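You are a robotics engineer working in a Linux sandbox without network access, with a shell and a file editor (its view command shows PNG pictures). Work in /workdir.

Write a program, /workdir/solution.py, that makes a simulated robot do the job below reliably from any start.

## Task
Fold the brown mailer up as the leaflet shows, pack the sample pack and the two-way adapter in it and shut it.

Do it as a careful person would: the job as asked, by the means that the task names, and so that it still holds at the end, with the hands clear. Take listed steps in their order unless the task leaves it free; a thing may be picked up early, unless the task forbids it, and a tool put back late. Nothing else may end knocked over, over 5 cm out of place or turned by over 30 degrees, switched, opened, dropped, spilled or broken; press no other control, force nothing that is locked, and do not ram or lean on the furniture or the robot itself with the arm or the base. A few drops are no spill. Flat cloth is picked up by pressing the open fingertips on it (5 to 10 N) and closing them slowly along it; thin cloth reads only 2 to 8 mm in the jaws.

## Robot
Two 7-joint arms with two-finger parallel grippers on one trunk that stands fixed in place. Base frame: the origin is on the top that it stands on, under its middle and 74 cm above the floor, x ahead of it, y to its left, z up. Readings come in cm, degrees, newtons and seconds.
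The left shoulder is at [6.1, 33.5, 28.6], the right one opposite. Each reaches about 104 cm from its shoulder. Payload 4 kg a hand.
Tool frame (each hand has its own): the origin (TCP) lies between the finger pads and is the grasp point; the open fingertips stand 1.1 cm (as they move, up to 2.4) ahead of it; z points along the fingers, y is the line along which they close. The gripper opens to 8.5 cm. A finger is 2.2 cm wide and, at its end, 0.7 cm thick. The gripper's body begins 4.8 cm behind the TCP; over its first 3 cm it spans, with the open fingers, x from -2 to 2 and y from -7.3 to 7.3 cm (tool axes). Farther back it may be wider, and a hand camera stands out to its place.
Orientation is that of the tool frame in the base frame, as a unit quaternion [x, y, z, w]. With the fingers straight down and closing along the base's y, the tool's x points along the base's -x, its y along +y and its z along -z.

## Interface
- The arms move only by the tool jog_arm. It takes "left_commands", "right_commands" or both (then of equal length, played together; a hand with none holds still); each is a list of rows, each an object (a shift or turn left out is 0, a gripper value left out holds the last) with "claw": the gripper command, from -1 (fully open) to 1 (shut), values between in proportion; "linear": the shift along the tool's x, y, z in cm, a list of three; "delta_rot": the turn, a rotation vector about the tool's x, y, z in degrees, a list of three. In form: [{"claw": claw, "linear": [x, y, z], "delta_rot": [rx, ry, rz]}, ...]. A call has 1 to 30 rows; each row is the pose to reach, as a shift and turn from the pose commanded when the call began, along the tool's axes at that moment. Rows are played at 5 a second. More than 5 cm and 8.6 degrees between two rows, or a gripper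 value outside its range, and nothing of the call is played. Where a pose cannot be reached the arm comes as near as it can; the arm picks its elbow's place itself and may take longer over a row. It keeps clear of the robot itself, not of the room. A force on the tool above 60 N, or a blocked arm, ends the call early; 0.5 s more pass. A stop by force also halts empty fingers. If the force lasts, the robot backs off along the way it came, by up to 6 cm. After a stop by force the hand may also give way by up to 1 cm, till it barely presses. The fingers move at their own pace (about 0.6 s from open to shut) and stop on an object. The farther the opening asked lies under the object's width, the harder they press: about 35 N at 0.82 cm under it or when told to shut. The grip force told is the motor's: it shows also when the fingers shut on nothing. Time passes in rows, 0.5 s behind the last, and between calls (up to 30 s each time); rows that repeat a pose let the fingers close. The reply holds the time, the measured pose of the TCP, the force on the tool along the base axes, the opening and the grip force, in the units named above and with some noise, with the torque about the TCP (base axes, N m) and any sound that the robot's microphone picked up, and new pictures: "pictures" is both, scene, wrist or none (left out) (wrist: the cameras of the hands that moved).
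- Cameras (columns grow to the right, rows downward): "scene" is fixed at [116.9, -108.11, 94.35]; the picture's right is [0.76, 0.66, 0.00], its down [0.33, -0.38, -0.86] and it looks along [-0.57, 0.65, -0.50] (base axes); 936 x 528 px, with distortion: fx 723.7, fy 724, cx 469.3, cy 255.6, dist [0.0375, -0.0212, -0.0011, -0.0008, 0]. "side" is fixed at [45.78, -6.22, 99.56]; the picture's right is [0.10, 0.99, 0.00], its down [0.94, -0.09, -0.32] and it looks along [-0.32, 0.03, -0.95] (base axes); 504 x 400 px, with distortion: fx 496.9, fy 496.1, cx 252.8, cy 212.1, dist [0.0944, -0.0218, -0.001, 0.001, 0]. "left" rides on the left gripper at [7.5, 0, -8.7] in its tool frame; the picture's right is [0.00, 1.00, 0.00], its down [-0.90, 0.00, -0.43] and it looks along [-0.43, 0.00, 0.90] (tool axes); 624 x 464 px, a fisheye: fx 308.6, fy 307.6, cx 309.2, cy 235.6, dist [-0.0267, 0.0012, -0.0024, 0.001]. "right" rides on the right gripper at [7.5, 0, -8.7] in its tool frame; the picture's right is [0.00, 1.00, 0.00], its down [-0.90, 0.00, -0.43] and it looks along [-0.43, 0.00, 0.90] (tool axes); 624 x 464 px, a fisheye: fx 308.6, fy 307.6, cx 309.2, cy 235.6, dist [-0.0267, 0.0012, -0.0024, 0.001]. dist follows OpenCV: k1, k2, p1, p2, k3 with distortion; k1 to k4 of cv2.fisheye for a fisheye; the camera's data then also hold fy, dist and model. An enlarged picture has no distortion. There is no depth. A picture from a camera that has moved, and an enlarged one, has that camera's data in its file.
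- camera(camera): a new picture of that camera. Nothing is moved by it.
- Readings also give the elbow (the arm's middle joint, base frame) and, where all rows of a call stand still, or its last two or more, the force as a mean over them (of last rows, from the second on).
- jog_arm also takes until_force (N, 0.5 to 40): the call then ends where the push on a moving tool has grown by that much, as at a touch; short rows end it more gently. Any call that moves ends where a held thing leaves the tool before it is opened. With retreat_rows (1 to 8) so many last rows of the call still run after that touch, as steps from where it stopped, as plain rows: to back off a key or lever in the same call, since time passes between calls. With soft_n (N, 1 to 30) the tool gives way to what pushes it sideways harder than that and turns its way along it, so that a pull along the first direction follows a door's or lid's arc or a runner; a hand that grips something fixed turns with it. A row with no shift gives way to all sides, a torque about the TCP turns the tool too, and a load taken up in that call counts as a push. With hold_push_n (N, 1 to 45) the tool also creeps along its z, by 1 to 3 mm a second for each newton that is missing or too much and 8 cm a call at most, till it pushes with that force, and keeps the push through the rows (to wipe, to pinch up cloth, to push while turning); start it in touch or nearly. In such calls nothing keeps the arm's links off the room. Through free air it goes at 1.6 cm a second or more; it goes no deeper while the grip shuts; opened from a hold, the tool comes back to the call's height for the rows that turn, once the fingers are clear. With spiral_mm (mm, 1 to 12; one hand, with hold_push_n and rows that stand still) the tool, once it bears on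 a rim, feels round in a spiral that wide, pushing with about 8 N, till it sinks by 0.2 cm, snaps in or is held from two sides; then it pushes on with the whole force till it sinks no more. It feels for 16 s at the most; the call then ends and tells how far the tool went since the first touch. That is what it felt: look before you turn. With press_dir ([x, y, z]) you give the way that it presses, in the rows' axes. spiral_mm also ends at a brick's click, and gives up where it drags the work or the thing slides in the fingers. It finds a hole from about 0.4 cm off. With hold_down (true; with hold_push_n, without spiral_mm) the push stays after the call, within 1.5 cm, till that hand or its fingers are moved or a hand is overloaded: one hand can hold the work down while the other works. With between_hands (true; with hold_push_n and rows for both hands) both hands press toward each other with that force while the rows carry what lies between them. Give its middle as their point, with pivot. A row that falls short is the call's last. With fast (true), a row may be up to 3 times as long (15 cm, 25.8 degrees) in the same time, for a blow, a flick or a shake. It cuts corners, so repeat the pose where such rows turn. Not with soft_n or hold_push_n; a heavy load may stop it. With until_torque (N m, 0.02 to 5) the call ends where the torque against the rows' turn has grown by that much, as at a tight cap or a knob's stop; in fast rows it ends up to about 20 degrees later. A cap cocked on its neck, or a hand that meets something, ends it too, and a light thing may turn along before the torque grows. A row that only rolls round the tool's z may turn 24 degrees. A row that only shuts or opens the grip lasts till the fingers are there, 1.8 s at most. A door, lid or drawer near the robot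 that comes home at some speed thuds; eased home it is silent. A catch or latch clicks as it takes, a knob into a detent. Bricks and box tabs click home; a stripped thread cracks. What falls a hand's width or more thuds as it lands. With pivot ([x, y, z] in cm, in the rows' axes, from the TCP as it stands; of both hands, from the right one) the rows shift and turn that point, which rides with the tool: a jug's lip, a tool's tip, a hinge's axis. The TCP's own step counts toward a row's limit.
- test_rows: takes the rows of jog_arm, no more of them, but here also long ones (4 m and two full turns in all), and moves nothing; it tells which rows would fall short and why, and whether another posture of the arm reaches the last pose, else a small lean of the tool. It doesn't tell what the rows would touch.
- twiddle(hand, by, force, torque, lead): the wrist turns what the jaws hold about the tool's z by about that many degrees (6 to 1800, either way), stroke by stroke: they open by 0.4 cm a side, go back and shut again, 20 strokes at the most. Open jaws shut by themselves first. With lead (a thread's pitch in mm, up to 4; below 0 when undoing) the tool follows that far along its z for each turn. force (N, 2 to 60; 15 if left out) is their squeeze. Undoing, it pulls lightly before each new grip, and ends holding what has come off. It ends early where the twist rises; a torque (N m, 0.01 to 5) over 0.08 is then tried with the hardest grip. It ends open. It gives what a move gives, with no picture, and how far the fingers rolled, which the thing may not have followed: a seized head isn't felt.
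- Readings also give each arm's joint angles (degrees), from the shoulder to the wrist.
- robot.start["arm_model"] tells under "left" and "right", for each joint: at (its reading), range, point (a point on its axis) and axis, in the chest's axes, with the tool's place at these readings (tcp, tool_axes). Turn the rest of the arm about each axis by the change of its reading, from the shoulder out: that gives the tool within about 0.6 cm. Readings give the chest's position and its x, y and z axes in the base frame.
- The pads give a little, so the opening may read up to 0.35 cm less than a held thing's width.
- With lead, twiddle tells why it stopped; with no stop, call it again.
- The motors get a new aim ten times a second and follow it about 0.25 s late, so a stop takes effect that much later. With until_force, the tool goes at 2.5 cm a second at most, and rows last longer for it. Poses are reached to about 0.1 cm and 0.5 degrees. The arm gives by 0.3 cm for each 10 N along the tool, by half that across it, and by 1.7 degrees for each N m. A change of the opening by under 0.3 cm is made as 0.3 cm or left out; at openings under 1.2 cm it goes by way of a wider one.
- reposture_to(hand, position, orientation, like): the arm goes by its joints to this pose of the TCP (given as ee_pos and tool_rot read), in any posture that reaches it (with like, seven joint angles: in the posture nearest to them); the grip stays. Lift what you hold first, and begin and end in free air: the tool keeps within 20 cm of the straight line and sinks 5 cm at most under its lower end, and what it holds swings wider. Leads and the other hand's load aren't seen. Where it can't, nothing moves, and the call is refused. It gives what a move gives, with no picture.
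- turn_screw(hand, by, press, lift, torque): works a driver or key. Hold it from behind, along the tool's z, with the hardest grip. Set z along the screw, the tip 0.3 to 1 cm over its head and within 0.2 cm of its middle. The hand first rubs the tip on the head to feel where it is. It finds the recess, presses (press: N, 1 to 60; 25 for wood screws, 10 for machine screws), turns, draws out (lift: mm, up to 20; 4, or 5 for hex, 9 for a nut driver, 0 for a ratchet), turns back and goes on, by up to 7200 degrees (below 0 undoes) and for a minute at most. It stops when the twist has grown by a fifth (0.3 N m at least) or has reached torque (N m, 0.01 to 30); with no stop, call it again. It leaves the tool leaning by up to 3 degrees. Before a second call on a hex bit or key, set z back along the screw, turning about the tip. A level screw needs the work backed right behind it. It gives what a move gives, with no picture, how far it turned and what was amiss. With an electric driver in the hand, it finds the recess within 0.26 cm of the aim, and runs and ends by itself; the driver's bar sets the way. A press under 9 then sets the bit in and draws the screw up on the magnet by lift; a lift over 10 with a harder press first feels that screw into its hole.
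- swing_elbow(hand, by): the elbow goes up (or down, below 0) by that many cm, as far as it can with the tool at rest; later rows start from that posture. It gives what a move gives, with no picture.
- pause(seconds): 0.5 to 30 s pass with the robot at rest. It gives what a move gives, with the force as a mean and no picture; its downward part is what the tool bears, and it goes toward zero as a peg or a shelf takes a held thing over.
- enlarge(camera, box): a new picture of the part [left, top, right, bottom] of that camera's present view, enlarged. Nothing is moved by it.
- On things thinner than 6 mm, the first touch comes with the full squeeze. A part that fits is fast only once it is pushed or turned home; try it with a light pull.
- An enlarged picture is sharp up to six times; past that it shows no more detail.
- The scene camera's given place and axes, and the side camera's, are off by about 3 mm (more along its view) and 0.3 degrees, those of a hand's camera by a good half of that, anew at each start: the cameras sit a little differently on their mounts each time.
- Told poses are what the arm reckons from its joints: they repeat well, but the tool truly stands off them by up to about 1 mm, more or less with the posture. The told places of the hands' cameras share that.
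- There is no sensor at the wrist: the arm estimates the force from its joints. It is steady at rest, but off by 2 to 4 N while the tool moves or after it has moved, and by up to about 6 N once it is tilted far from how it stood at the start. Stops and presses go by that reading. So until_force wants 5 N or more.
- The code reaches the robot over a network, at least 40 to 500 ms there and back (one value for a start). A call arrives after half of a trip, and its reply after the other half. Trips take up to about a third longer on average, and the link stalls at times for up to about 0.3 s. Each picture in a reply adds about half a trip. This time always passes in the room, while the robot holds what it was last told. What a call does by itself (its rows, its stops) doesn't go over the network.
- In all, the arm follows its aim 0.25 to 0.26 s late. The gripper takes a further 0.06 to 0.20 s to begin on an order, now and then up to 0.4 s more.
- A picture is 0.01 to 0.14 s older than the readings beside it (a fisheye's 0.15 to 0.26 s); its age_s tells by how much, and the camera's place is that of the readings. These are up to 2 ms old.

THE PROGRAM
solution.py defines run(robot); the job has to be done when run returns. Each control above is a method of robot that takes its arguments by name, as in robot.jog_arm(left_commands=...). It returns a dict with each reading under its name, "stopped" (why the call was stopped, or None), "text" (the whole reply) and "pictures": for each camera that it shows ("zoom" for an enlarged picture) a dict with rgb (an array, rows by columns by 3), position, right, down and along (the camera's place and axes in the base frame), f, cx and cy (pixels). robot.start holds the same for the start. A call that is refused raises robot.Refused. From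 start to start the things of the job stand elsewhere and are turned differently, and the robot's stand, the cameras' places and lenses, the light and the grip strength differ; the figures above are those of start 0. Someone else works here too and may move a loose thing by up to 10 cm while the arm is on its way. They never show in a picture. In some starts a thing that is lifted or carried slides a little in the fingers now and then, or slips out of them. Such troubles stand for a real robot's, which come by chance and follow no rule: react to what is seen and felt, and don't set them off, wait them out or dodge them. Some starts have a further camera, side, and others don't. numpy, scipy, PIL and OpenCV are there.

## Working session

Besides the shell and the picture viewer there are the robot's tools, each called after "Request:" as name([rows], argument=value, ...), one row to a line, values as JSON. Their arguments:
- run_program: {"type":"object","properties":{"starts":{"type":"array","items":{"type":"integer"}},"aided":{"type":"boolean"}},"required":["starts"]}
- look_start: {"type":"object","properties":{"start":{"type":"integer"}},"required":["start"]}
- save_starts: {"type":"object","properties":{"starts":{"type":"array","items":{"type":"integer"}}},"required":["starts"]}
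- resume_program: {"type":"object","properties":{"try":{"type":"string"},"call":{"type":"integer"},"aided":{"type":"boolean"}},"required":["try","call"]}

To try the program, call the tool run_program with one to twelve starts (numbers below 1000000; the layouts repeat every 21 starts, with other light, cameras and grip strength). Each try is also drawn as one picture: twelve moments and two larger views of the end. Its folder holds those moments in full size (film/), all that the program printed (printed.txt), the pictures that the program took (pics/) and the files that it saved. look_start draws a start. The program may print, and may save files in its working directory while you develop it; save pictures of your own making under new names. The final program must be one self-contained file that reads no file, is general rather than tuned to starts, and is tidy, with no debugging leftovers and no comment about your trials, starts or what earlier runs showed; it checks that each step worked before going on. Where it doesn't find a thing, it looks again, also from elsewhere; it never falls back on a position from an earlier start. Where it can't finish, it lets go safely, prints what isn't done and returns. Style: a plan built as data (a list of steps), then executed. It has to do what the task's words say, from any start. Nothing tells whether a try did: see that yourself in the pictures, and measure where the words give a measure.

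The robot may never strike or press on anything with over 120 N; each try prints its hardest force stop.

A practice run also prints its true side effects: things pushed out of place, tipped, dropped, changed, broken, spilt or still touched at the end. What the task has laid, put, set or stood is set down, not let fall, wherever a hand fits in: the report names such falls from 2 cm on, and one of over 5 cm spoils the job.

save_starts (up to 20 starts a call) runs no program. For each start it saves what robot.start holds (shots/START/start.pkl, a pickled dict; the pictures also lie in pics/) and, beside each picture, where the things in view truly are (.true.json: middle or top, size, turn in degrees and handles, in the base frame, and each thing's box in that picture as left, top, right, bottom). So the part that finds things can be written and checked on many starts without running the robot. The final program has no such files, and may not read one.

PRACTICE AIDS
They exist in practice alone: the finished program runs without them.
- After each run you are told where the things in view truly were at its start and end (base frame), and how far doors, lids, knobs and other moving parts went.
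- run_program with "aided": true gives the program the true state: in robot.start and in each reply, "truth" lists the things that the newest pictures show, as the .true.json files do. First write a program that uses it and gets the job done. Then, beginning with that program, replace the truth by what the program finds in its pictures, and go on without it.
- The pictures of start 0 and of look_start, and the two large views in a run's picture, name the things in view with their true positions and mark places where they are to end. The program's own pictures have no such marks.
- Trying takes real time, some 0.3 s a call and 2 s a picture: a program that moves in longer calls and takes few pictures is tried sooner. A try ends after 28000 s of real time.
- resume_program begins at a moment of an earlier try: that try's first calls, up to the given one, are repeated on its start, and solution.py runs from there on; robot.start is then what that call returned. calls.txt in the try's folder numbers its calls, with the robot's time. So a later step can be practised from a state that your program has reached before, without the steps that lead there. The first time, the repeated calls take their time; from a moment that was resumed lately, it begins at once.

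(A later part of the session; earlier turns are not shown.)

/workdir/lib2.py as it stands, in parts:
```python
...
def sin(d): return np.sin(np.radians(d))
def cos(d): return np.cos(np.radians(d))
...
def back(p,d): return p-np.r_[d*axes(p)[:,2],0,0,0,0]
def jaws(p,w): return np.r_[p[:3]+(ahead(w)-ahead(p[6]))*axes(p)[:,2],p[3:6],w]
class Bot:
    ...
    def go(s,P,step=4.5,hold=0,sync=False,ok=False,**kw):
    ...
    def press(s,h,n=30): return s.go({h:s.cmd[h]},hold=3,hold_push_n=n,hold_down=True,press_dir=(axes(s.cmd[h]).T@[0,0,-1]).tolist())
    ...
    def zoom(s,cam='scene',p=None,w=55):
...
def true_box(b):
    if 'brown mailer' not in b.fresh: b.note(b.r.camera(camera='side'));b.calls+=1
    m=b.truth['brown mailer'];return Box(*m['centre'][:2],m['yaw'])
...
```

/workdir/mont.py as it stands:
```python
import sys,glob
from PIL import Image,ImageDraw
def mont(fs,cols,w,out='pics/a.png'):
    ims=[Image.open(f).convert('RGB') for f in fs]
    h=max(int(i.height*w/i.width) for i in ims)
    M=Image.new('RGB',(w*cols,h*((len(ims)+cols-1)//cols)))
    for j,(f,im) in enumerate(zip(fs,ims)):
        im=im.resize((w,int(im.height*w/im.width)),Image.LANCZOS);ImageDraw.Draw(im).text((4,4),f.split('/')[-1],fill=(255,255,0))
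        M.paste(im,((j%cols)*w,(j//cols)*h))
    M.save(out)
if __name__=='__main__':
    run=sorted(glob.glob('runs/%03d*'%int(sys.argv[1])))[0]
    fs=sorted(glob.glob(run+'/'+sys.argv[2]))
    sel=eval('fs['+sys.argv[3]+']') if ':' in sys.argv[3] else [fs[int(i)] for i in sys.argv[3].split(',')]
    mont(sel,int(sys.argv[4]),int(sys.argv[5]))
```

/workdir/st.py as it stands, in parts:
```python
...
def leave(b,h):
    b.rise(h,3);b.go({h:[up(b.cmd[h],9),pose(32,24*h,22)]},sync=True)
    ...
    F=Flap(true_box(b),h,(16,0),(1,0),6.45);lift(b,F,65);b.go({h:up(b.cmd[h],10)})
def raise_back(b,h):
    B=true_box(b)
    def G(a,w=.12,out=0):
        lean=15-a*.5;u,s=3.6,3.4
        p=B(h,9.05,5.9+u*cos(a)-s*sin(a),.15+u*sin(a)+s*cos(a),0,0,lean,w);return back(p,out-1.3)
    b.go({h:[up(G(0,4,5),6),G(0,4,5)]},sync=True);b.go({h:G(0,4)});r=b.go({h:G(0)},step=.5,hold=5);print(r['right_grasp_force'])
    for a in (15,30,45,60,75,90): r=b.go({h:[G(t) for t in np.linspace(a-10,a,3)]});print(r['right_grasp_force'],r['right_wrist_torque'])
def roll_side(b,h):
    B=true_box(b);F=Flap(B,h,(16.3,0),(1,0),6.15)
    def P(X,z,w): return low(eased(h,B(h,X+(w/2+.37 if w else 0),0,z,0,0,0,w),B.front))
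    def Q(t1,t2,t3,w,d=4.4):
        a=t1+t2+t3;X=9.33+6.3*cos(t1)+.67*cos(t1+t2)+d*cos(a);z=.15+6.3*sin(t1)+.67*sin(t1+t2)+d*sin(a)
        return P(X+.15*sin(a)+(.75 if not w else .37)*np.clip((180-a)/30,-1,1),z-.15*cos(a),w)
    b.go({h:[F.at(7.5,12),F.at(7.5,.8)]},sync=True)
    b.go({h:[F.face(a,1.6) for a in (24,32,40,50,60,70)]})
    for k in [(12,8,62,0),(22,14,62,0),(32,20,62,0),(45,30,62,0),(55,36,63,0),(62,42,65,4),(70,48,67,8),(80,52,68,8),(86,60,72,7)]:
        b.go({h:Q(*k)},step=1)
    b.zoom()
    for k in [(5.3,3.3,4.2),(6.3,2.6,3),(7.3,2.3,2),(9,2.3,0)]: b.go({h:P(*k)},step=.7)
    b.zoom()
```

Request:
resume_program(try="014_start13", call=21, aided=true)

```text
start 13: the program ran to its end; ended at 172 s after 57 calls; force stops 0; side effects: mailer is still touched; mailer left back ear is still touched; mailer right back ear is still touched; picture: runs/015_start13/film.png
truly, at the start (base frame, cm): brown mailer middle [23.5, -3.8, 0.2], turned 87.0 degrees; sample pack middle [0.7, -21.6, 1.0], turned -39.0 degrees; brown mailer inside top [23.1, -3.8, 0.3], turned 87.0 degrees; two-way adapter middle [13.0, 21.1, 1.0], turned 81.0 degrees; brown mailer right front ear middle [32.9, 7.3, 0.2], turned to -0.0 degrees (shut 90.0, open 0.0); brown mailer left front ear middle [31.8, -15.9, 0.2], turned to -0.0 degrees (shut 90.0, open 0.0); brown mailer right inner wall middle [24.4, 15.6, 0.2], turned to 0.0 degrees (shut 90.0, open 0.0); brown mailer right wall top middle [24.3, 12.1, 0.2], turned to 0.0 degrees (shut 90.0, open 0.0); brown mailer right outer wall middle [24.1, 8.7, 0.2], turned to -0.0 degrees (shut 90.0, open 0.0); brown mailer front wall middle [32.5, -4.3, 0.2], turned to 0.0 degrees (shut 90.0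, open 0.0); brown mailer left inner wall middle [22.5, -23.2, 0.2], turned to 0.0 degrees (shut 90.0, open 0.0); brown mailer left wall top middle [22.7, -19.8, 0.2], turned to 0.0 degrees (shut 90.0, open 0.0); brown mailer left outer wall middle [22.8, -16.3, 0.2], turned to -0.0 degrees (shut 90.0, open 0.0); brown mailer right back ear middle [15.1, 8.2, 0.2], turned to 0.0 degrees (shut 90.0, open 0.0); brown mailer back wall middle [14.4, -3.4, 0.2], turned to -0.0 degrees (shut 90.0, open 0.0); brown mailer left back ear middle [14.0, -15.0, 0.2], turned to 0.0 degrees (shut 90.0, open 0.0)
truly, at the end (base frame, cm): brown mailer middle [35.8, 0.0, 0.2], turned 94.0 degrees; sample pack middle [0.7, -21.6, 1.0], turned -39.0 degrees; brown mailer inside top [35.4, -0.1, 0.3], turned 94.0 degrees; two-way adapter middle [13.0, 21.1, 1.0], turned 81.0 degrees; brown mailer left back ear middle [31.6, -9.4, 4.0], turned to 88.5 degrees (shut 90.0, open 0.0); brown mailer right back ear middle [30.4, 9.1, 4.0], turned to 80.2 degrees (shut 90.0, open 0.0); brown mailer right front ear middle [38.8, 9.5, 3.5], turned to 82.2 degrees (shut 90.0, open 0.0); brown mailer left outer wall middle [36.6, -12.5, 0.2], turned to 0.1 degrees (shut 90.0, open 0.0); brown mailer left front ear middle [40.1, -9.0, 3.5], turned to 83.7 degrees (shut 90.0, open 0.0); brown mailer right outer wall middle [34.9, 12.4, 0.2], turned to 0.5 degrees (shut 90.0, open 0.0); brown mailer back wall middle [28.6, -0.5, 3.0], turned to 65.6 degrees (shut 90.0, open 0.0); brown mailer front wall middle [42.1, 0.4, 3.2], turned to 82.6 degrees (shut 90.0, open 0.0); brown mailer left lid wing middle [25.6, -11.3, 11.2], turned to 0.2 degrees (shut 90.0, open 0.0); brown mailer left wall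 top middle [36.8, -16.0, 0.2], turned to 1.1 degrees (shut 90.0, open 0.0); brown mailer right wall top middle [34.7, 15.9, 0.2], turned to 1.2 degrees (shut 90.0, open 0.0); brown mailer left inner wall middle [37.1, -19.0, 1.6], turned to 26.8 degrees (shut 90.0, open 0.0)
truly, parts that move: brown mailer right front ear turns from 90 (shut) to 0 (open) degrees: -0 at the start, -19.7 to 144 on the way, 82.2 at the end; brown mailer left front ear turns from 90 (shut) to 0 (open) degrees: -0 at the start, -19.7 to 146.8 on the way, 83.7 at the end; brown mailer right inner wall turns from 90 (shut) to 0 (open) degrees: 0 at the start, 0 to 59.6 on the way, 26.6 at the end; brown mailer right wall top turns from 90 (shut) to 0 (open) degrees: 0 at the start, 0 to 4.5 on the way, 1.2 at the end; brown mailer right outer wall turns from 90 (shut) to 0 (open) degrees: -0 at the start, -0.1 to 0.5 on the way, 0.5 at the end; brown mailer front wall turns from 90 (shut) to 0 (open) degrees: 0 at the start, 0 to 143.6 on the way, 82.6 at the end; brown mailer left inner wall turns from 90 (shut) to 0 (open) degrees: 0 at the start, 0 to 59.6 on the way, 26.8 at the end; brown mailer left wall top turns from 90 (shut) to 0 (open) degrees: 0 at the start, 0 to 4.7 on the way, 1.1 at the end
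```

```bash
cd /workdir && ls runs | tail -2; cat runs/015*/log.txt | cut -c1-200 | head -70; tail -3 runs/015*/calls.txt
```

```text
014_start13
015_start13
#1 t53 front_ear b@[34.9, 0.1, 0.2] 90/0 fw=82 lfe=-6 rfe=-6 s@[0.7, -21.6, 1.0] -39/0 t@[13.0, 21.1, 1.0] 81/0
#2 t55 front_ear fw=89 rfe=23
#3 t57 front_ear L e(-0.1 0.1 0.2) F(-1 4 3) w0.0 rfe=64
#4 t58 front_ear L e(-0.1 0.1 0.2) F(-1 4 5) w0.0 rfe=89
#5 t60 front_ear fw=79 rfe=144
#7 t68 front_ear fw=77 rfe=82
#9 t72 lift L e(0.0 0.6 0.2) F(3 13 10) w0.0 
#10 t76 lift L e(-0.0 0.7 0.2) F(2 13 10) w0.0 rbe=43
#11 t78 lift rbe=18
#12 t81 crease rbe=147
#14 t88 crease rbe=84
#16 t92 lift L e(0.0 0.5 0.2) F(1 13 8) w0.0 
#17 t96 lift L e(0.0 0.4 0.4) F(-0 9 11) w0.0 riw=60 rwt=4
#18 t98 lift riw=27 rwt=1
#26 t111 front_ear R e(-0.0 -0.0 0.1) F(-1 -4 4) w0.0 fw=89 lfe=23
#27 t112 front_ear lfe=64
#28 t114 front_ear lfe=92
#29 t115 front_ear fw=79 lfe=147
#31 t124 front_ear fw=76 lfe=84
#32 t126 nudge_front fw=90
#33 t127 nudge_front fw=83
#35 t132 lift R e(0.0 -0.7 0.2) F(3 -15 10) w0.0 
#36 t135 lift R e(-0.0 -0.7 0.2) F(1 -13 11) w0.0 lbe=44
#37 t137 lift lbe=19
#38 t140 crease lbe=146
#40 t147 crease lbe=84
#42 t151 lift R e(0.1 -0.5 0.2) F(2 -12 9) w0.0 
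#43 t156 lift R e(0.1 -0.3 0.4) F(-2 -9 10) w0.0 liw=60 lwt=5
#44 t157 lift liw=27 lwt=1
#48 t164 raise_back R e(0.1 0.1 0.1) F(-0 -2 -1) w0.3 lbe=89
16.8
#49 t165 raise_back R e(-0.2 -0.0 -0.3) F(-3 -1 -9) w0.3 bw=8 b@[35.2, 0.0, 0.2] 91/0
17.1 [-0.08, 0.52, -0.15]
#50 t167 raise_back R e(-0.4 -0.3 -0.3) F(-5 -5 -8) w0.3 bw=16
17.3 [-0.1, 0.08, 0.02]
#51 t168 raise_back R e(-0.6 -0.4 -0.3) F(-9 -7 -6) w0.4 bw=24 b@[35.6, -0.1, 0.2] 93/0
18.0 [0.08, 0.41, 0.33]
#52 t169 raise_back R e(-0.9 -0.5 0.0) F(-15 -10 5) w0.4 bw=33
18.6 [-0.13, 0.43, 0.45]
#53 t170 raise_back R e(-0.8 -0.4 0.6) F(-12 -10 14) w0.4 bw=48
17.6 [0.15, 0.59, 0.25]
#54 t172 raise_back R e(-0.3 -0.4 0.9) F(-8 -11 20) w0.4 bw=66 rbe=80
17.0 [-0.11, 0.41, 0.24]
  Z#56 bw=66 fw=83 lbe=88 lfe=84 liw=27 rbe=80 rfe=82
76 171.6 s camera
77 171.8 s enlarge
78 171.9 s camera
```

```bash
cd /workdir && python3 - <<'E'
s=open('st.py').read()
a=s.index('def raise_back');b=s.index('def roll_side')
s=s[:a]+'''def stroke(b,h,a0,a1,lean0):
    B=true_box(b)
    def G(a,w=0,out=0):
        u,s=3.6,3.1
        p=B(h,9.05,5.9+u*cos(a)-s*sin(a),.15+u*sin(a)+s*cos(a),0,0,lean0-(a-a0),w);return back(p,out-1.6)
    b.go({h:[G(a0,4,5)]},sync=True);b.go({h:G(a0,4)});b.go({h:G(a0)},step=.5,hold=2)
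    b.go({h:[G(t) for t in np.linspace(a0,a1,13)[1:]]})
def let_go(b,h,w=3,out=6):
    b.go({h:jaws(b.cmd[h],w)},step=.5,hold=1);b.go({h:back(b.cmd[h],out)},sync=True)
'''+s[b:]
open('st.py','w').write(s)
E
cat > m.py <<'E'
def run(robot):
    b=Bot(robot);b.cmd[-1][6]=0;b.cmd[1][6]=0
    let_go(b,-1);b.zoom();stroke(b,-1,b.truth['back wall']['now'],90,25);b.press(-1,12);leave(b,1);b.zoom();roll_side(b,1)
E
cat lib2.py st.py m.py > solution.py
```

```text
(no output)
```

Request:
resume_program(try="015_start13", call=78, aided=true)

```text
start 13: the program ran to its end; ended at 213 s after 33 calls; force stops 0; side effects: mailer right front ear is still touched; mailer right back ear is still touched; mailer left back ear is still touched; picture: runs/016_start13/film.png
truly, at the start (base frame, cm): brown mailer middle [23.5, -3.8, 0.2], turned 87.0 degrees; sample pack middle [0.7, -21.6, 1.0], turned -39.0 degrees; brown mailer inside top [23.1, -3.8, 0.3], turned 87.0 degrees; two-way adapter middle [13.0, 21.1, 1.0], turned 81.0 degrees; brown mailer right front ear middle [32.9, 7.3, 0.2], turned to -0.0 degrees (shut 90.0, open 0.0); brown mailer left front ear middle [31.8, -15.9, 0.2], turned to -0.0 degrees (shut 90.0, open 0.0); brown mailer right inner wall middle [24.4, 15.6, 0.2], turned to 0.0 degrees (shut 90.0, open 0.0); brown mailer right wall top middle [24.3, 12.1, 0.2], turned to 0.0 degrees (shut 90.0, open 0.0); brown mailer right outer wall middle [24.1, 8.7, 0.2], turned to -0.0 degrees (shut 90.0, open 0.0); brown mailer front wall middle [32.5, -4.3, 0.2], turned to 0.0 degrees (shut 90.0, open 0.0); brown mailer left inner wall middle [22.5, -23.2, 0.2], turned to 0.0 degrees (shut 90.0, open 0.0); brown mailer left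 wall top middle [22.7, -19.8, 0.2], turned to 0.0 degrees (shut 90.0, open 0.0); brown mailer left outer wall middle [22.8, -16.3, 0.2], turned to -0.0 degrees (shut 90.0, open 0.0); brown mailer right back ear middle [15.1, 8.2, 0.2], turned to 0.0 degrees (shut 90.0, open 0.0); brown mailer back wall middle [14.4, -3.4, 0.2], turned to -0.0 degrees (shut 90.0, open 0.0); brown mailer left back ear middle [14.0, -15.0, 0.2], turned to 0.0 degrees (shut 90.0, open 0.0)
truly, at the end (base frame, cm): brown mailer middle [35.7, 0.1, 0.2], turned 96.0 degrees; sample pack middle [0.7, -21.6, 1.0], turned -39.0 degrees; brown mailer inside top [35.3, 0.1, 0.3], turned 96.0 degrees; two-way adapter middle [13.0, 21.1, 1.0], turned 81.0 degrees; brown mailer left back ear middle [32.9, -9.3, 3.5], turned to 88.6 degrees (shut 90.0, open 0.0); brown mailer right front ear middle [38.5, 9.4, 3.5], turned to 90.7 degrees (shut 90.0, open 0.0); brown mailer right back ear middle [31.1, 8.8, 3.5], turned to 86.8 degrees (shut 90.0, open 0.0); brown mailer right outer wall middle [34.4, 12.5, 0.5], turned to 6.2 degrees (shut 90.0, open 0.0); brown mailer left outer wall middle [36.9, -12.3, 0.2], turned to 0.5 degrees (shut 90.0, open 0.0); brown mailer left front ear middle [40.3, -8.8, 3.5], turned to 83.6 degrees (shut 90.0, open 0.0); brown mailer right wall top middle [34.1, 16.0, 0.9], turned to -0.8 degrees (shut 90.0, open 0.0); brown mailer left wall top middle [37.3, -15.8, 0.2], turned to 1.1 degrees (shut 90.0, open 0.0); brown mailer left lid wing middle [29.3, -11.1, 12.2], turned to 0.1 degrees (shut 90.0, open 0.0); brown mailer right inner wall middle [33.9, 18.4, 3.1], turned to 40.4 degrees (shut 90.0, open 0.0); brown mailer back wall middle [29.4, -0.5, 3.3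], turned to 83.2 degrees (shut 90.0, open 0.0); brown mailer left inner wall middle [37.6, -18.8, 1.7], turned to 26.7 degrees (shut 90.0, open 0.0)
truly, parts that move: brown mailer right front ear turns from 90 (shut) to 0 (open) degrees: -0 at the start, -6.1 to 144 on the way, 90.7 at the end; brown mailer left front ear turns from 90 (shut) to 0 (open) degrees: -0 at the start, -6.1 to 146.8 on the way, 83.6 at the end; brown mailer right inner wall turns from 90 (shut) to 0 (open) degrees: 0 at the start, 0 to 75.4 on the way, 40.4 at the end; brown mailer right wall top turns from 90 (shut) to 0 (open) degrees: 0 at the start, -0.8 to 12.7 on the way, -0.8 at the end; brown mailer right outer wall turns from 90 (shut) to 0 (open) degrees: -0 at the start, -0.1 to 25.5 on the way, 6.2 at the end; brown mailer front wall turns from 90 (shut) to 0 (open) degrees: 0 at the start, 0 to 89.9 on the way, 82.4 at the end; brown mailer left inner wall turns from 90 (shut) to 0 (open) degrees: 0 at the start, 0 to 59.6 on the way, 26.7 at the end; brown mailer left wall top turns from 90 (shut) to 0 (open) degrees: 0 at the start, 0 to 4.7 on the way, 1.1 at the end
```

```bash
cd /workdir && cat runs/016*/log.txt | cut -c1-200 | head -70; ls runs/016*/pics; python3 mont.py 16 'pics/*zoom.png' 0: 3 520
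```

```text
#1 t175 let_go bw=22 b@[35.8, 0.0, 0.2] 94/0 fw=83 lbe=84 lfe=84 liw=27 rbe=80 rfe=82 riw=27 s@[0.7, -21.6, 1.0] -39/0 t@[13.0, 21.1, 1.0] 81/0
  Z#4 bw=22 fw=82 lbe=84 lfe=84 liw=27 rbe=80 rfe=82 riw=26
#8 t186 stroke R e(0.0 0.0 -0.0) F(0 -2 -0) w0.3 lbe=90
#9 t189 stroke R e(-0.3 -0.0 0.2) F(-8 -3 7) w0.3 bw=82 rbe=67
#10 t190 press R e(-0.3 -0.0 0.2) F(-8 -4 13) w0.3 
  Z#13 bw=82 fw=82 lbe=90 lfe=84 liw=27 rbe=68
#16 t198 roll_side riw=60 row=3 rwt=11
#17 t199 roll_side riw=62 row=14
#18 t200 roll_side riw=63 row=25
#19 t201 roll_side riw=75
#20 t202 roll_side riw=41 row=6
#22 t204 roll_side rwt=-1
  Z#26 bw=82 lbe=90 lfe=84 rbe=68 rfe=82 riw=41 row=6
#28 t209 roll_side rbe=80
#29 t210 roll_side rfe=85
#30 t211 roll_side lbe=89
#31 t212 roll_side L e(0.1 0.1 0.1) F(1 1 -0) w0.3 rbe=87 rfe=91
  Z#32 bw=83 lbe=89 lfe=84 liw=27 rbe=87 rfe=91 riw=40 row=6
105_side.json
105_side.png
109_scene.json
109_scene.png
110_zoom.json
110_zoom.png
111_side.json
111_side.png
120_zoom.json
120_zoom.png
121_side.json
121_side.png
135_zoom.json
135_zoom.png
136_side.json
136_side.png
141_zoom.json
141_zoom.png
142_side.json
142_side.png
```

View /workdir/pics/a.png

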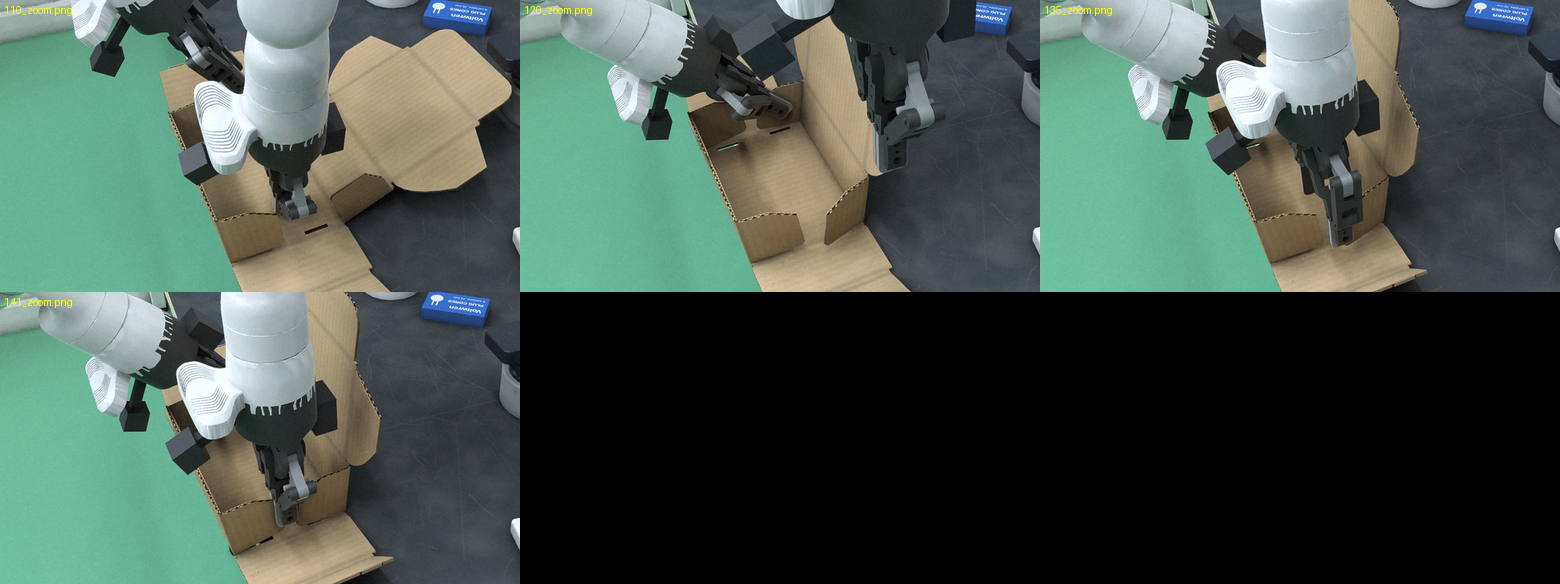

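```bash
cd /workdir && ls && wc -l lib2.py st.py m.py cam.py mont.py
```

```text
cam.py
e1.py
e2.py
e3.py
e4.py
e5.py
e6.py
edge.py
edges.pkl
geo.py
lib0.py
lib1.py
lib2.py
m.py
mont.py
pics
runs
shots
solution.py
st.py
start0
  106 lib2.py
   73 st.py
    3 m.py
   28 cam.py
   15 mont.py
  225 total
```

```bash
cd /workdir && cat lib2.py
```

```text
import numpy as np, time, sys
from scipy.spatial.transform import Rotation as Rot
LOG=open('log.txt','w')
def print(*a):
    LOG.write(' '.join(map(str,a))+'\n');LOG.flush()
HANDS=(1,-1);NAME={1:'left',-1:'right'}
def sin(d): return np.sin(np.radians(d))
def cos(d): return np.cos(np.radians(d))
def turn(v): return Rot.from_rotvec(np.radians(v)).as_matrix()
def axes(p): return turn([-p[5],p[4],0])@turn([0,0,p[3]])@np.diag([1.,-1,-1])
def ahead(w): return np.sqrt(32.5-(max(w,0)/2-.6)**2)-3.27
def matrix(p):
    T=np.eye(4);T[:3,:3]=axes(p);T[:3,3]=p[:3]-ahead(p[6])*T[:3,2];return T
def unpack(R,tcp,near,w):
    up=-R[:,2];s=np.hypot(up[0],up[1]);lean=up[:2]/max(s,1e-9)*np.degrees(np.arctan2(s,up[2]))
    x=turn([lean[1],-lean[0],0])@R[:,0];c=np.degrees(np.arctan2(x[1],x[0]))
    return np.r_[tcp+ahead(w)*R[:,2],near+(c-near+180)%360-180,lean,w]
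def span(h,p):
    T=matrix(p);return np.linalg.norm(T[:3,3]-30.95*T[:3,2]-[6,33*h,28.6])
def eased(h,p,way=(1,0),need=25.3):
    p=p.copy()
    for _ in range(120):
        if span(h,p)>=need: break
        p[4:6]+=.5*np.asarray(way)
    return p
def low(p):
    R=axes(p);p=p.copy();p[2]+=1.1*abs(R[2,0])+(.75+p[6]/2)*abs(R[2,1]);return p
def up(p,dz): return p+[0,0,dz,0,0,0,0]
def back(p,d): return p-np.r_[d*axes(p)[:,2],0,0,0,0]
def jaws(p,w): return np.r_[p[:3]+(ahead(w)-ahead(p[6]))*axes(p)[:,2],p[3:6],w]
class Bot:
    def __init__(s,robot):
        s.r=robot;s.last=robot.start;s.truth={};s.cams={};s.note(robot.start);s.cmd={};s.shown={};s.calls=0
        for h in HANDS:
            p=np.array(s.last[NAME[h]+'_ee_pos']);az=np.degrees(np.arctan2(p[1]-33*h,p[0]-6))
            s.cmd[h]=np.r_[0,0,0,az-h*s.last[NAME[h]+'_joint angles'][6],0,0,s.width(h)];s.cmd[h]=s.meas(h)
    def note(s,r):
        for t in r.get('truth') or []: s.truth[t['name'].replace('brown mailer ','')]=t
        for k,v in (r.get('pictures') or {}).items(): s.cams[k]=v
        s.fresh=[t['name'].replace('brown mailer ','') for t in r.get('truth') or []]
    def width(s,h): return min(s.last[NAME[h]+'_width'],8.5)
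    def meas(s,h): return unpack(Rot.from_quat(s.last[NAME[h]+'_tool_rot']).as_matrix(),np.array(s.last[NAME[h]+'_ee_pos']),s.cmd[h][3],s.cmd[h][6])
    def force(s,h): return np.array(s.last[NAME[h]+'_contact_force'])
    def angles(s,full=False):
        ab=lambda n:''.join(w[0] if w!='wing' else 'W' for w in n.split());out=[]
        for n in sorted(s.fresh):
            t=s.truth[n]
            if 'now' in t and (abs(t['now']-s.shown.get(n,0))>1.5 or full and abs(t['now'])>1.5): s.shown[n]=t['now'];out.append(f"{ab(n)}={t['now']:.0f}")
            if n in ('brown mailer','sample pack','two-way adapter'):
                v=np.r_[t['centre'],t['yaw']/8,t['tilt']/8]
                if np.abs(v-s.shown.get(n,0)).max()>.25: s.shown[n]=v;out.append(f"{n[0]}@{t['centre']} {t['yaw']:.0f}/{t['tilt']}")
        return ' '.join(out)
    def go(s,P,step=4.5,hold=0,sync=False,ok=False,**kw):
        P={h:(p if isinstance(p,list) else [p]) for h,p in P.items()}
        n=max(len(p) for p in P.values())
        for h in P: P[h]=[s.cmd[h]]+P[h]+[P[h][-1]]*(n-len(P[h]))
        rows={h:[] for h in P}
        for i in range(n):
            k=1
            for h in P:
                d=P[h][i+1]-P[h][i];ang=abs(d[3])+np.hypot(d[4],d[5])
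                k=max(k,int(np.ceil(max((np.linalg.norm(d[:3])+2.4*np.radians(np.hypot(d[4],d[5]))+.3*abs(d[6]))/step,ang/8.3))))
            for h in P: rows[h]+=[P[h][i]+(P[h][i+1]-P[h][i])*(j+1)/k for j in range(k)]
        for h in P: rows[h]+=[rows[h][-1]]*hold
        for a in range(0,len(rows[h]),30):
            args={}
            for h in P:
                inv=np.linalg.inv(matrix(s.cmd[h]));L=[]
                for p in rows[h][a:a+30]:
                    D=inv@matrix(p)
                    L.append({'linear':D[:3,3].tolist(),'delta_rot':np.degrees(Rot.from_matrix(D[:3,:3]).as_rotvec()).tolist(),'claw':float(np.clip(1-p[6]/4.25,-1,1))})
                args[NAME[h]+'_commands']=L
            r=s.r.jog_arm(**args,**kw);s.last=r;s.note(r);s.calls+=1
            for h in P: s.cmd[h]=rows[h][a:a+30][-1].copy()
            extra=[l for l in r['text'].split('\n') if not l.startswith(('clock','left_','right_','chest')) and 'joints allow' not in l]
            f=lambda v,n:' '.join(f'{x:.{n}f}' for x in v)
            L=[f"{NAME[h][0].upper()} e({f((s.meas(h)-s.cmd[h])[:3],1)}) F({f(s.force(h),0)}) w{s.width(h):.1f}" for h in P if np.linalg.norm(s.force(h))>4.5 and 'hold_push_n' not in kw or abs(s.width(h)-s.cmd[h][6])>.2]+[s.angles()]+[e[:170] for e in extra]
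            if any(L): print('#%d t%.0f'%(s.calls,r['clock']),sys._getframe(1).f_code.co_name,*L)
            if 'out of reach' in r['text'] and not ok: print(r['text']);raise RuntimeError('reach')
            if r['stopped']: break
        if sync or r['stopped'] or 'hold_push_n' in kw:
            for h in P: s.cmd[h]=s.meas(h)
        return r
    def press(s,h,n=30): return s.go({h:s.cmd[h]},hold=3,hold_push_n=n,hold_down=True,press_dir=(axes(s.cmd[h]).T@[0,0,-1]).tolist())
    def rise(s,h,dz=3): return s.go({h:up(s.cmd[h],dz)},sync=True)
    def wait(s,t): s.note(s.r.pause(seconds=t));s.calls+=1
    def zoom(s,cam='scene',p=None,w=55):
        if cam not in s.cams: s.note(s.r.camera(camera=cam));s.calls+=1
        if 'brown mailer' not in s.truth: s.note(s.r.camera(camera='side'));s.calls+=1
        if p is None: p=[*s.truth['brown mailer']['centre'][:2],6]
        c=s.cams[cam];D=np.asarray(p)-c['position'];z=D@c['along']
        u=c['f']*(D@c['right'])/z+c['cx'];v=c['f']*(D@c['down'])/z+c['cy'];w=w*c['f']/z/2
        H,W=c['rgb'].shape[:2];w=min(w,W/2);h=w*H/W;u=np.clip(u,w,W-w);v=np.clip(v,h,H-h)
        s.note(s.r.enlarge(camera=cam,box=[int(u-w),int(v-h),int(u+w),int(v+h)]));s.calls+=1
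        print('  Z#%d'%s.calls,s.angles(True));s.note(s.r.camera(camera='side'));s.calls+=1
class Box:
    def __init__(s,x,y,yaw): s.x,s.y,s.yaw=x,y,yaw
    def __call__(s,h,x,y,z,c=0,lx=0,ly=0,w=0):
        a,b=cos(s.yaw),sin(s.yaw);x,lx=h*x,h*lx
        return np.array([s.x+a*x-b*y,s.y+b*x+a*y,z,s.yaw-90+h*c,a*lx-b*ly,b*lx+a*ly,w],float)
    @property
    def front(s): return np.array([sin(s.yaw),-cos(s.yaw)])
def true_box(b):
    if 'brown mailer' not in b.fresh: b.note(b.r.camera(camera='side'));b.calls+=1
    m=b.truth['brown mailer'];return Box(*m['centre'][:2],m['yaw'])
def pose(x,y,z,c=0,lx=0,ly=0,w=0): return np.array([x,y,z,c,lx,ly,w],float)
```

```bash
cd /workdir && cat st.py m.py; cat mont.py; cat cam.py
```

```text
def home(b,*hands):
    b.go({h:pose(32,24*h,22) for h in hands or HANDS},sync=True)
def hold(b,h,p,n=30):
    p=low(eased(h,p));b.go({h:[up(p,12),up(p,.3)]},sync=True);b.press(h,n)
def hold_floor(b,h,X=4.5,y=0,lean=15): hold(b,h,true_box(b)(h,X,y,.3,0,lean),40)
def leave(b,h):
    b.rise(h,3);b.go({h:[up(b.cmd[h],9),pose(32,24*h,22)]},sync=True)
class Flap:
    def __init__(s,B,h,hinge,n,L):
        s.B,s.h,s.hinge,s.n,s.L=B,h,np.array(hinge,float),np.array(n,float),L;s.half=.75*abs(n[0])+1.1*abs(n[1])
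    def at(s,d,z): return low(eased(s.h,s.B(s.h,*(s.hinge+s.n*(d+s.half)),z),s.B.front))
    def edge(s,a,bite=.8): return s.at((s.L-bite)*cos(a),(s.L-bite)*sin(a)-.05)
    def face(s,a,under=1.3):
        if a<90: return s.at((s.L-.25*cos(a))*cos(a)+.15*sin(a),max(.15+s.L*sin(a)-under,.1))
        r=s.L-under;return s.at(r*cos(a)+.15*sin(a),.15+r*sin(a)-.15*cos(a))
def lift(b,F,top=50):
    h=F.h
    b.go({h:[F.at(F.L+1,10),F.at(F.L+1,1)]},sync=True)
    b.go({h:[F.at(F.L+1,-.25),F.at(F.L+.8,-.25),up(F.edge(0),-.2)]},step=.5,hold=2)
    b.go({h:[F.edge(a) for a in (2,4,6,9,12,15,18,21,24,28,32,36,40,45,50,55,60,65) if a<=top]})
    b.go({h:[F.edge(top-12),F.edge(top-24),F.at(F.L+.8,F.L*sin(top-26)),F.at(F.L+.8,.6)]},sync=True)
def crease(b,F,peak=149):
    h=F.h
    b.go({h:[F.face(a) for a in (18,26,34,42,50,60,70,80,90,100,110,120,128,135,peak)]})
    b.wait(4)
    b.go({h:[F.face(a) for a in (125,105,90,75)]+[up(F.face(65),5)]},sync=True)
def raise_front(b,h):
    hold_floor(b,-h,5,2,10)
    F=Flap(true_box(b),h,(3.5,-5.9),(0,-1),6.3);lift(b,F);crease(b,F)
def carry(b,h,B2):
    B=true_box(b);G=lambda B,r=3,w=0:B(h,5,-5.9-r*cos(86),.15+r*sin(86),90,0,-4,w)
    b.go({h:G(B,9,4)},sync=True);b.go({h:G(B,3,4)});b.go({h:G(B)},step=.5,hold=2)
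    leave(b,-h)
    b.go({h:G(B2)},step=1.5);b.go({h:G(B2,3,3)},step=.5,hold=1);b.go({h:G(B2,10,3)},sync=True);home(b,h)
def front_ear(b,h):
    B=true_box(b)
    def P(e,z=2.1,r=3.7):
        c=np.clip(e,0,90);off=.15+.75*abs(sin(e-c))+1.1*abs(cos(e-c))
        return low(eased(h,B(h,9+r*cos(e)+off*sin(e),-6.2+r*sin(e)-off*cos(e),z,c),B.front))
    S=lambda z:eased(h,B(h,12.7,-11,z),B.front)
    b.go({h:[S(12),S(2.1)]},sync=True)
    for k in ((0,13,26),(39,52,65),(78,91),(104,117,130,138,146)): b.go({h:[P(e) for e in k]})
    b.wait(4)
    b.go({h:[P(e) for e in (125,105,85,70)]+[P(70,10),eased(h,B(h,12,-4,12),B.front)]},sync=True)
def nudge_front(b,h):
    F=Flap(true_box(b),h,(5,-5.9),(0,-1),6.3)
    b.go({h:[F.at(4.5,12),F.at(4.5,4.5),F.face(90),F.face(90)]});b.go({h:[F.at(3,4.5),F.at(3,12)]},sync=True)
def back_ear(b,h):
    F=Flap(true_box(b),h,(9,8.6),(1,0),5.4);lift(b,F);crease(b,F)
def side_lift(b,h):
    F=Flap(true_box(b),h,(16,0),(1,0),6.45);lift(b,F,65);b.go({h:up(b.cmd[h],10)})
def stroke(b,h,a0,a1,lean0):
    B=true_box(b)
    def G(a,w=0,out=0):
        u,s=3.6,3.1
        p=B(h,9.05,5.9+u*cos(a)-s*sin(a),.15+u*sin(a)+s*cos(a),0,0,lean0-(a-a0),w);return back(p,out-1.6)
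    b.go({h:[G(a0,4,5)]},sync=True);b.go({h:G(a0,4)});b.go({h:G(a0)},step=.5,hold=2)
    b.go({h:[G(t) for t in np.linspace(a0,a1,13)[1:]]})
def let_go(b,h,w=3,out=6):
    b.go({h:jaws(b.cmd[h],w)},step=.5,hold=1);b.go({h:back(b.cmd[h],out)},sync=True)
def roll_side(b,h):
    B=true_box(b);F=Flap(B,h,(16.3,0),(1,0),6.15)
    def P(X,z,w): return low(eased(h,B(h,X+(w/2+.37 if w else 0),0,z,0,0,0,w),B.front))
    def Q(t1,t2,t3,w,d=4.4):
        a=t1+t2+t3;X=9.33+6.3*cos(t1)+.67*cos(t1+t2)+d*cos(a);z=.15+6.3*sin(t1)+.67*sin(t1+t2)+d*sin(a)
        return P(X+.15*sin(a)+(.75 if not w else .37)*np.clip((180-a)/30,-1,1),z-.15*cos(a),w)
    b.go({h:[F.at(7.5,12),F.at(7.5,.8)]},sync=True)
    b.go({h:[F.face(a,1.6) for a in (24,32,40,50,60,70)]})
    for k in [(12,8,62,0),(22,14,62,0),(32,20,62,0),(45,30,62,0),(55,36,63,0),(62,42,65,4),(70,48,67,8),(80,52,68,8),(86,60,72,7)]:
        b.go({h:Q(*k)},step=1)
    b.zoom()
    for k in [(5.3,3.3,4.2),(6.3,2.6,3),(7.3,2.3,2),(9,2.3,0)]: b.go({h:P(*k)},step=.7)
    b.zoom()
def run(robot):
    b=Bot(robot);b.cmd[-1][6]=0;b.cmd[1][6]=0
    let_go(b,-1);b.zoom();stroke(b,-1,b.truth['back wall']['now'],90,25);b.press(-1,12);leave(b,1);b.zoom();roll_side(b,1)
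import sys,glob
from PIL import Image,ImageDraw
def mont(fs,cols,w,out='pics/a.png'):
    ims=[Image.open(f).convert('RGB') for f in fs]
    h=max(int(i.height*w/i.width) for i in ims)
    M=Image.new('RGB',(w*cols,h*((len(ims)+cols-1)//cols)))
    for j,(f,im) in enumerate(zip(fs,ims)):
        im=im.resize((w,int(im.height*w/im.width)),Image.LANCZOS);ImageDraw.Draw(im).text((4,4),f.split('/')[-1],fill=(255,255,0))
        M.paste(im,((j%cols)*w,(j//cols)*h))
    M.save(out)
if __name__=='__main__':
    run=sorted(glob.glob('runs/%03d*'%int(sys.argv[1])))[0]
    fs=sorted(glob.glob(run+'/'+sys.argv[2]))
    sel=eval('fs['+sys.argv[3]+']') if ':' in sys.argv[3] else [fs[int(i)] for i in sys.argv[3].split(',')]
    mont(sel,int(sys.argv[4]),int(sys.argv[5]))
import numpy as np, json, cv2
from PIL import Image
def load(f):
    c=json.load(open(f.replace('.png','.json')));c['rgb']=np.array(Image.open(f).convert('RGB'));return c
def project(c,P):
    D=np.asarray(P,float)-np.asarray(c['position'])
    x,y,z=D@np.asarray(c['right']),D@np.asarray(c['down']),D@np.asarray(c['along'])
    k=c.get('dist')
    if c.get('model')=='fisheye':
        r=np.hypot(x,y)+1e-9;t=np.arctan2(r,z);t2=t*t
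        s=t*(1+t2*(k[0]+t2*(k[1]+t2*(k[2]+t2*k[3]))))/r;a,b=x*s,y*s
    else:
        a,b=x/z,y/z
        if k is not None:
            r2=a*a+b*b;s=1+r2*(k[0]+r2*(k[1]+r2*k[4]))
            a,b=a*s+2*k[2]*a*b+k[3]*(r2+2*a*a),b*s+k[2]*(r2+2*b*b)+2*k[3]*a*b
    return np.stack([c['f']*a+c['cx'],c.get('fy',c['f'])*b+c['cy']],-1)
def rect(c,cx,cy,yaw,x0,x1,y0,y1,s,z=.3):
    X,Y=np.meshgrid(np.arange(x0,x1,1/s),np.arange(y1,y0,-1/s));a=np.radians(yaw)
    P=np.stack([cx+X*np.cos(a)-Y*np.sin(a),cy+X*np.sin(a)+Y*np.cos(a),X*0+z],-1)
    u=project(c,P).astype(np.float32)
    return cv2.remap(c['rgb'],u[...,0],u[...,1],cv2.INTER_CUBIC)
def grid(im,x0,x1,y0,y1,s):
    im=im.copy()
    for x in range(int(np.ceil(x0)),int(x1)+1):
        for y in range(int(np.ceil(y0)),int(y1)+1):
            cv2.circle(im,(int((x-x0)*s),int((y1-y)*s)),2 if x%5==0 and y%5==0 else 1,(255,0,0) if x%5==0 or y%5==0 else (0,255,255),-1)
    return im
```

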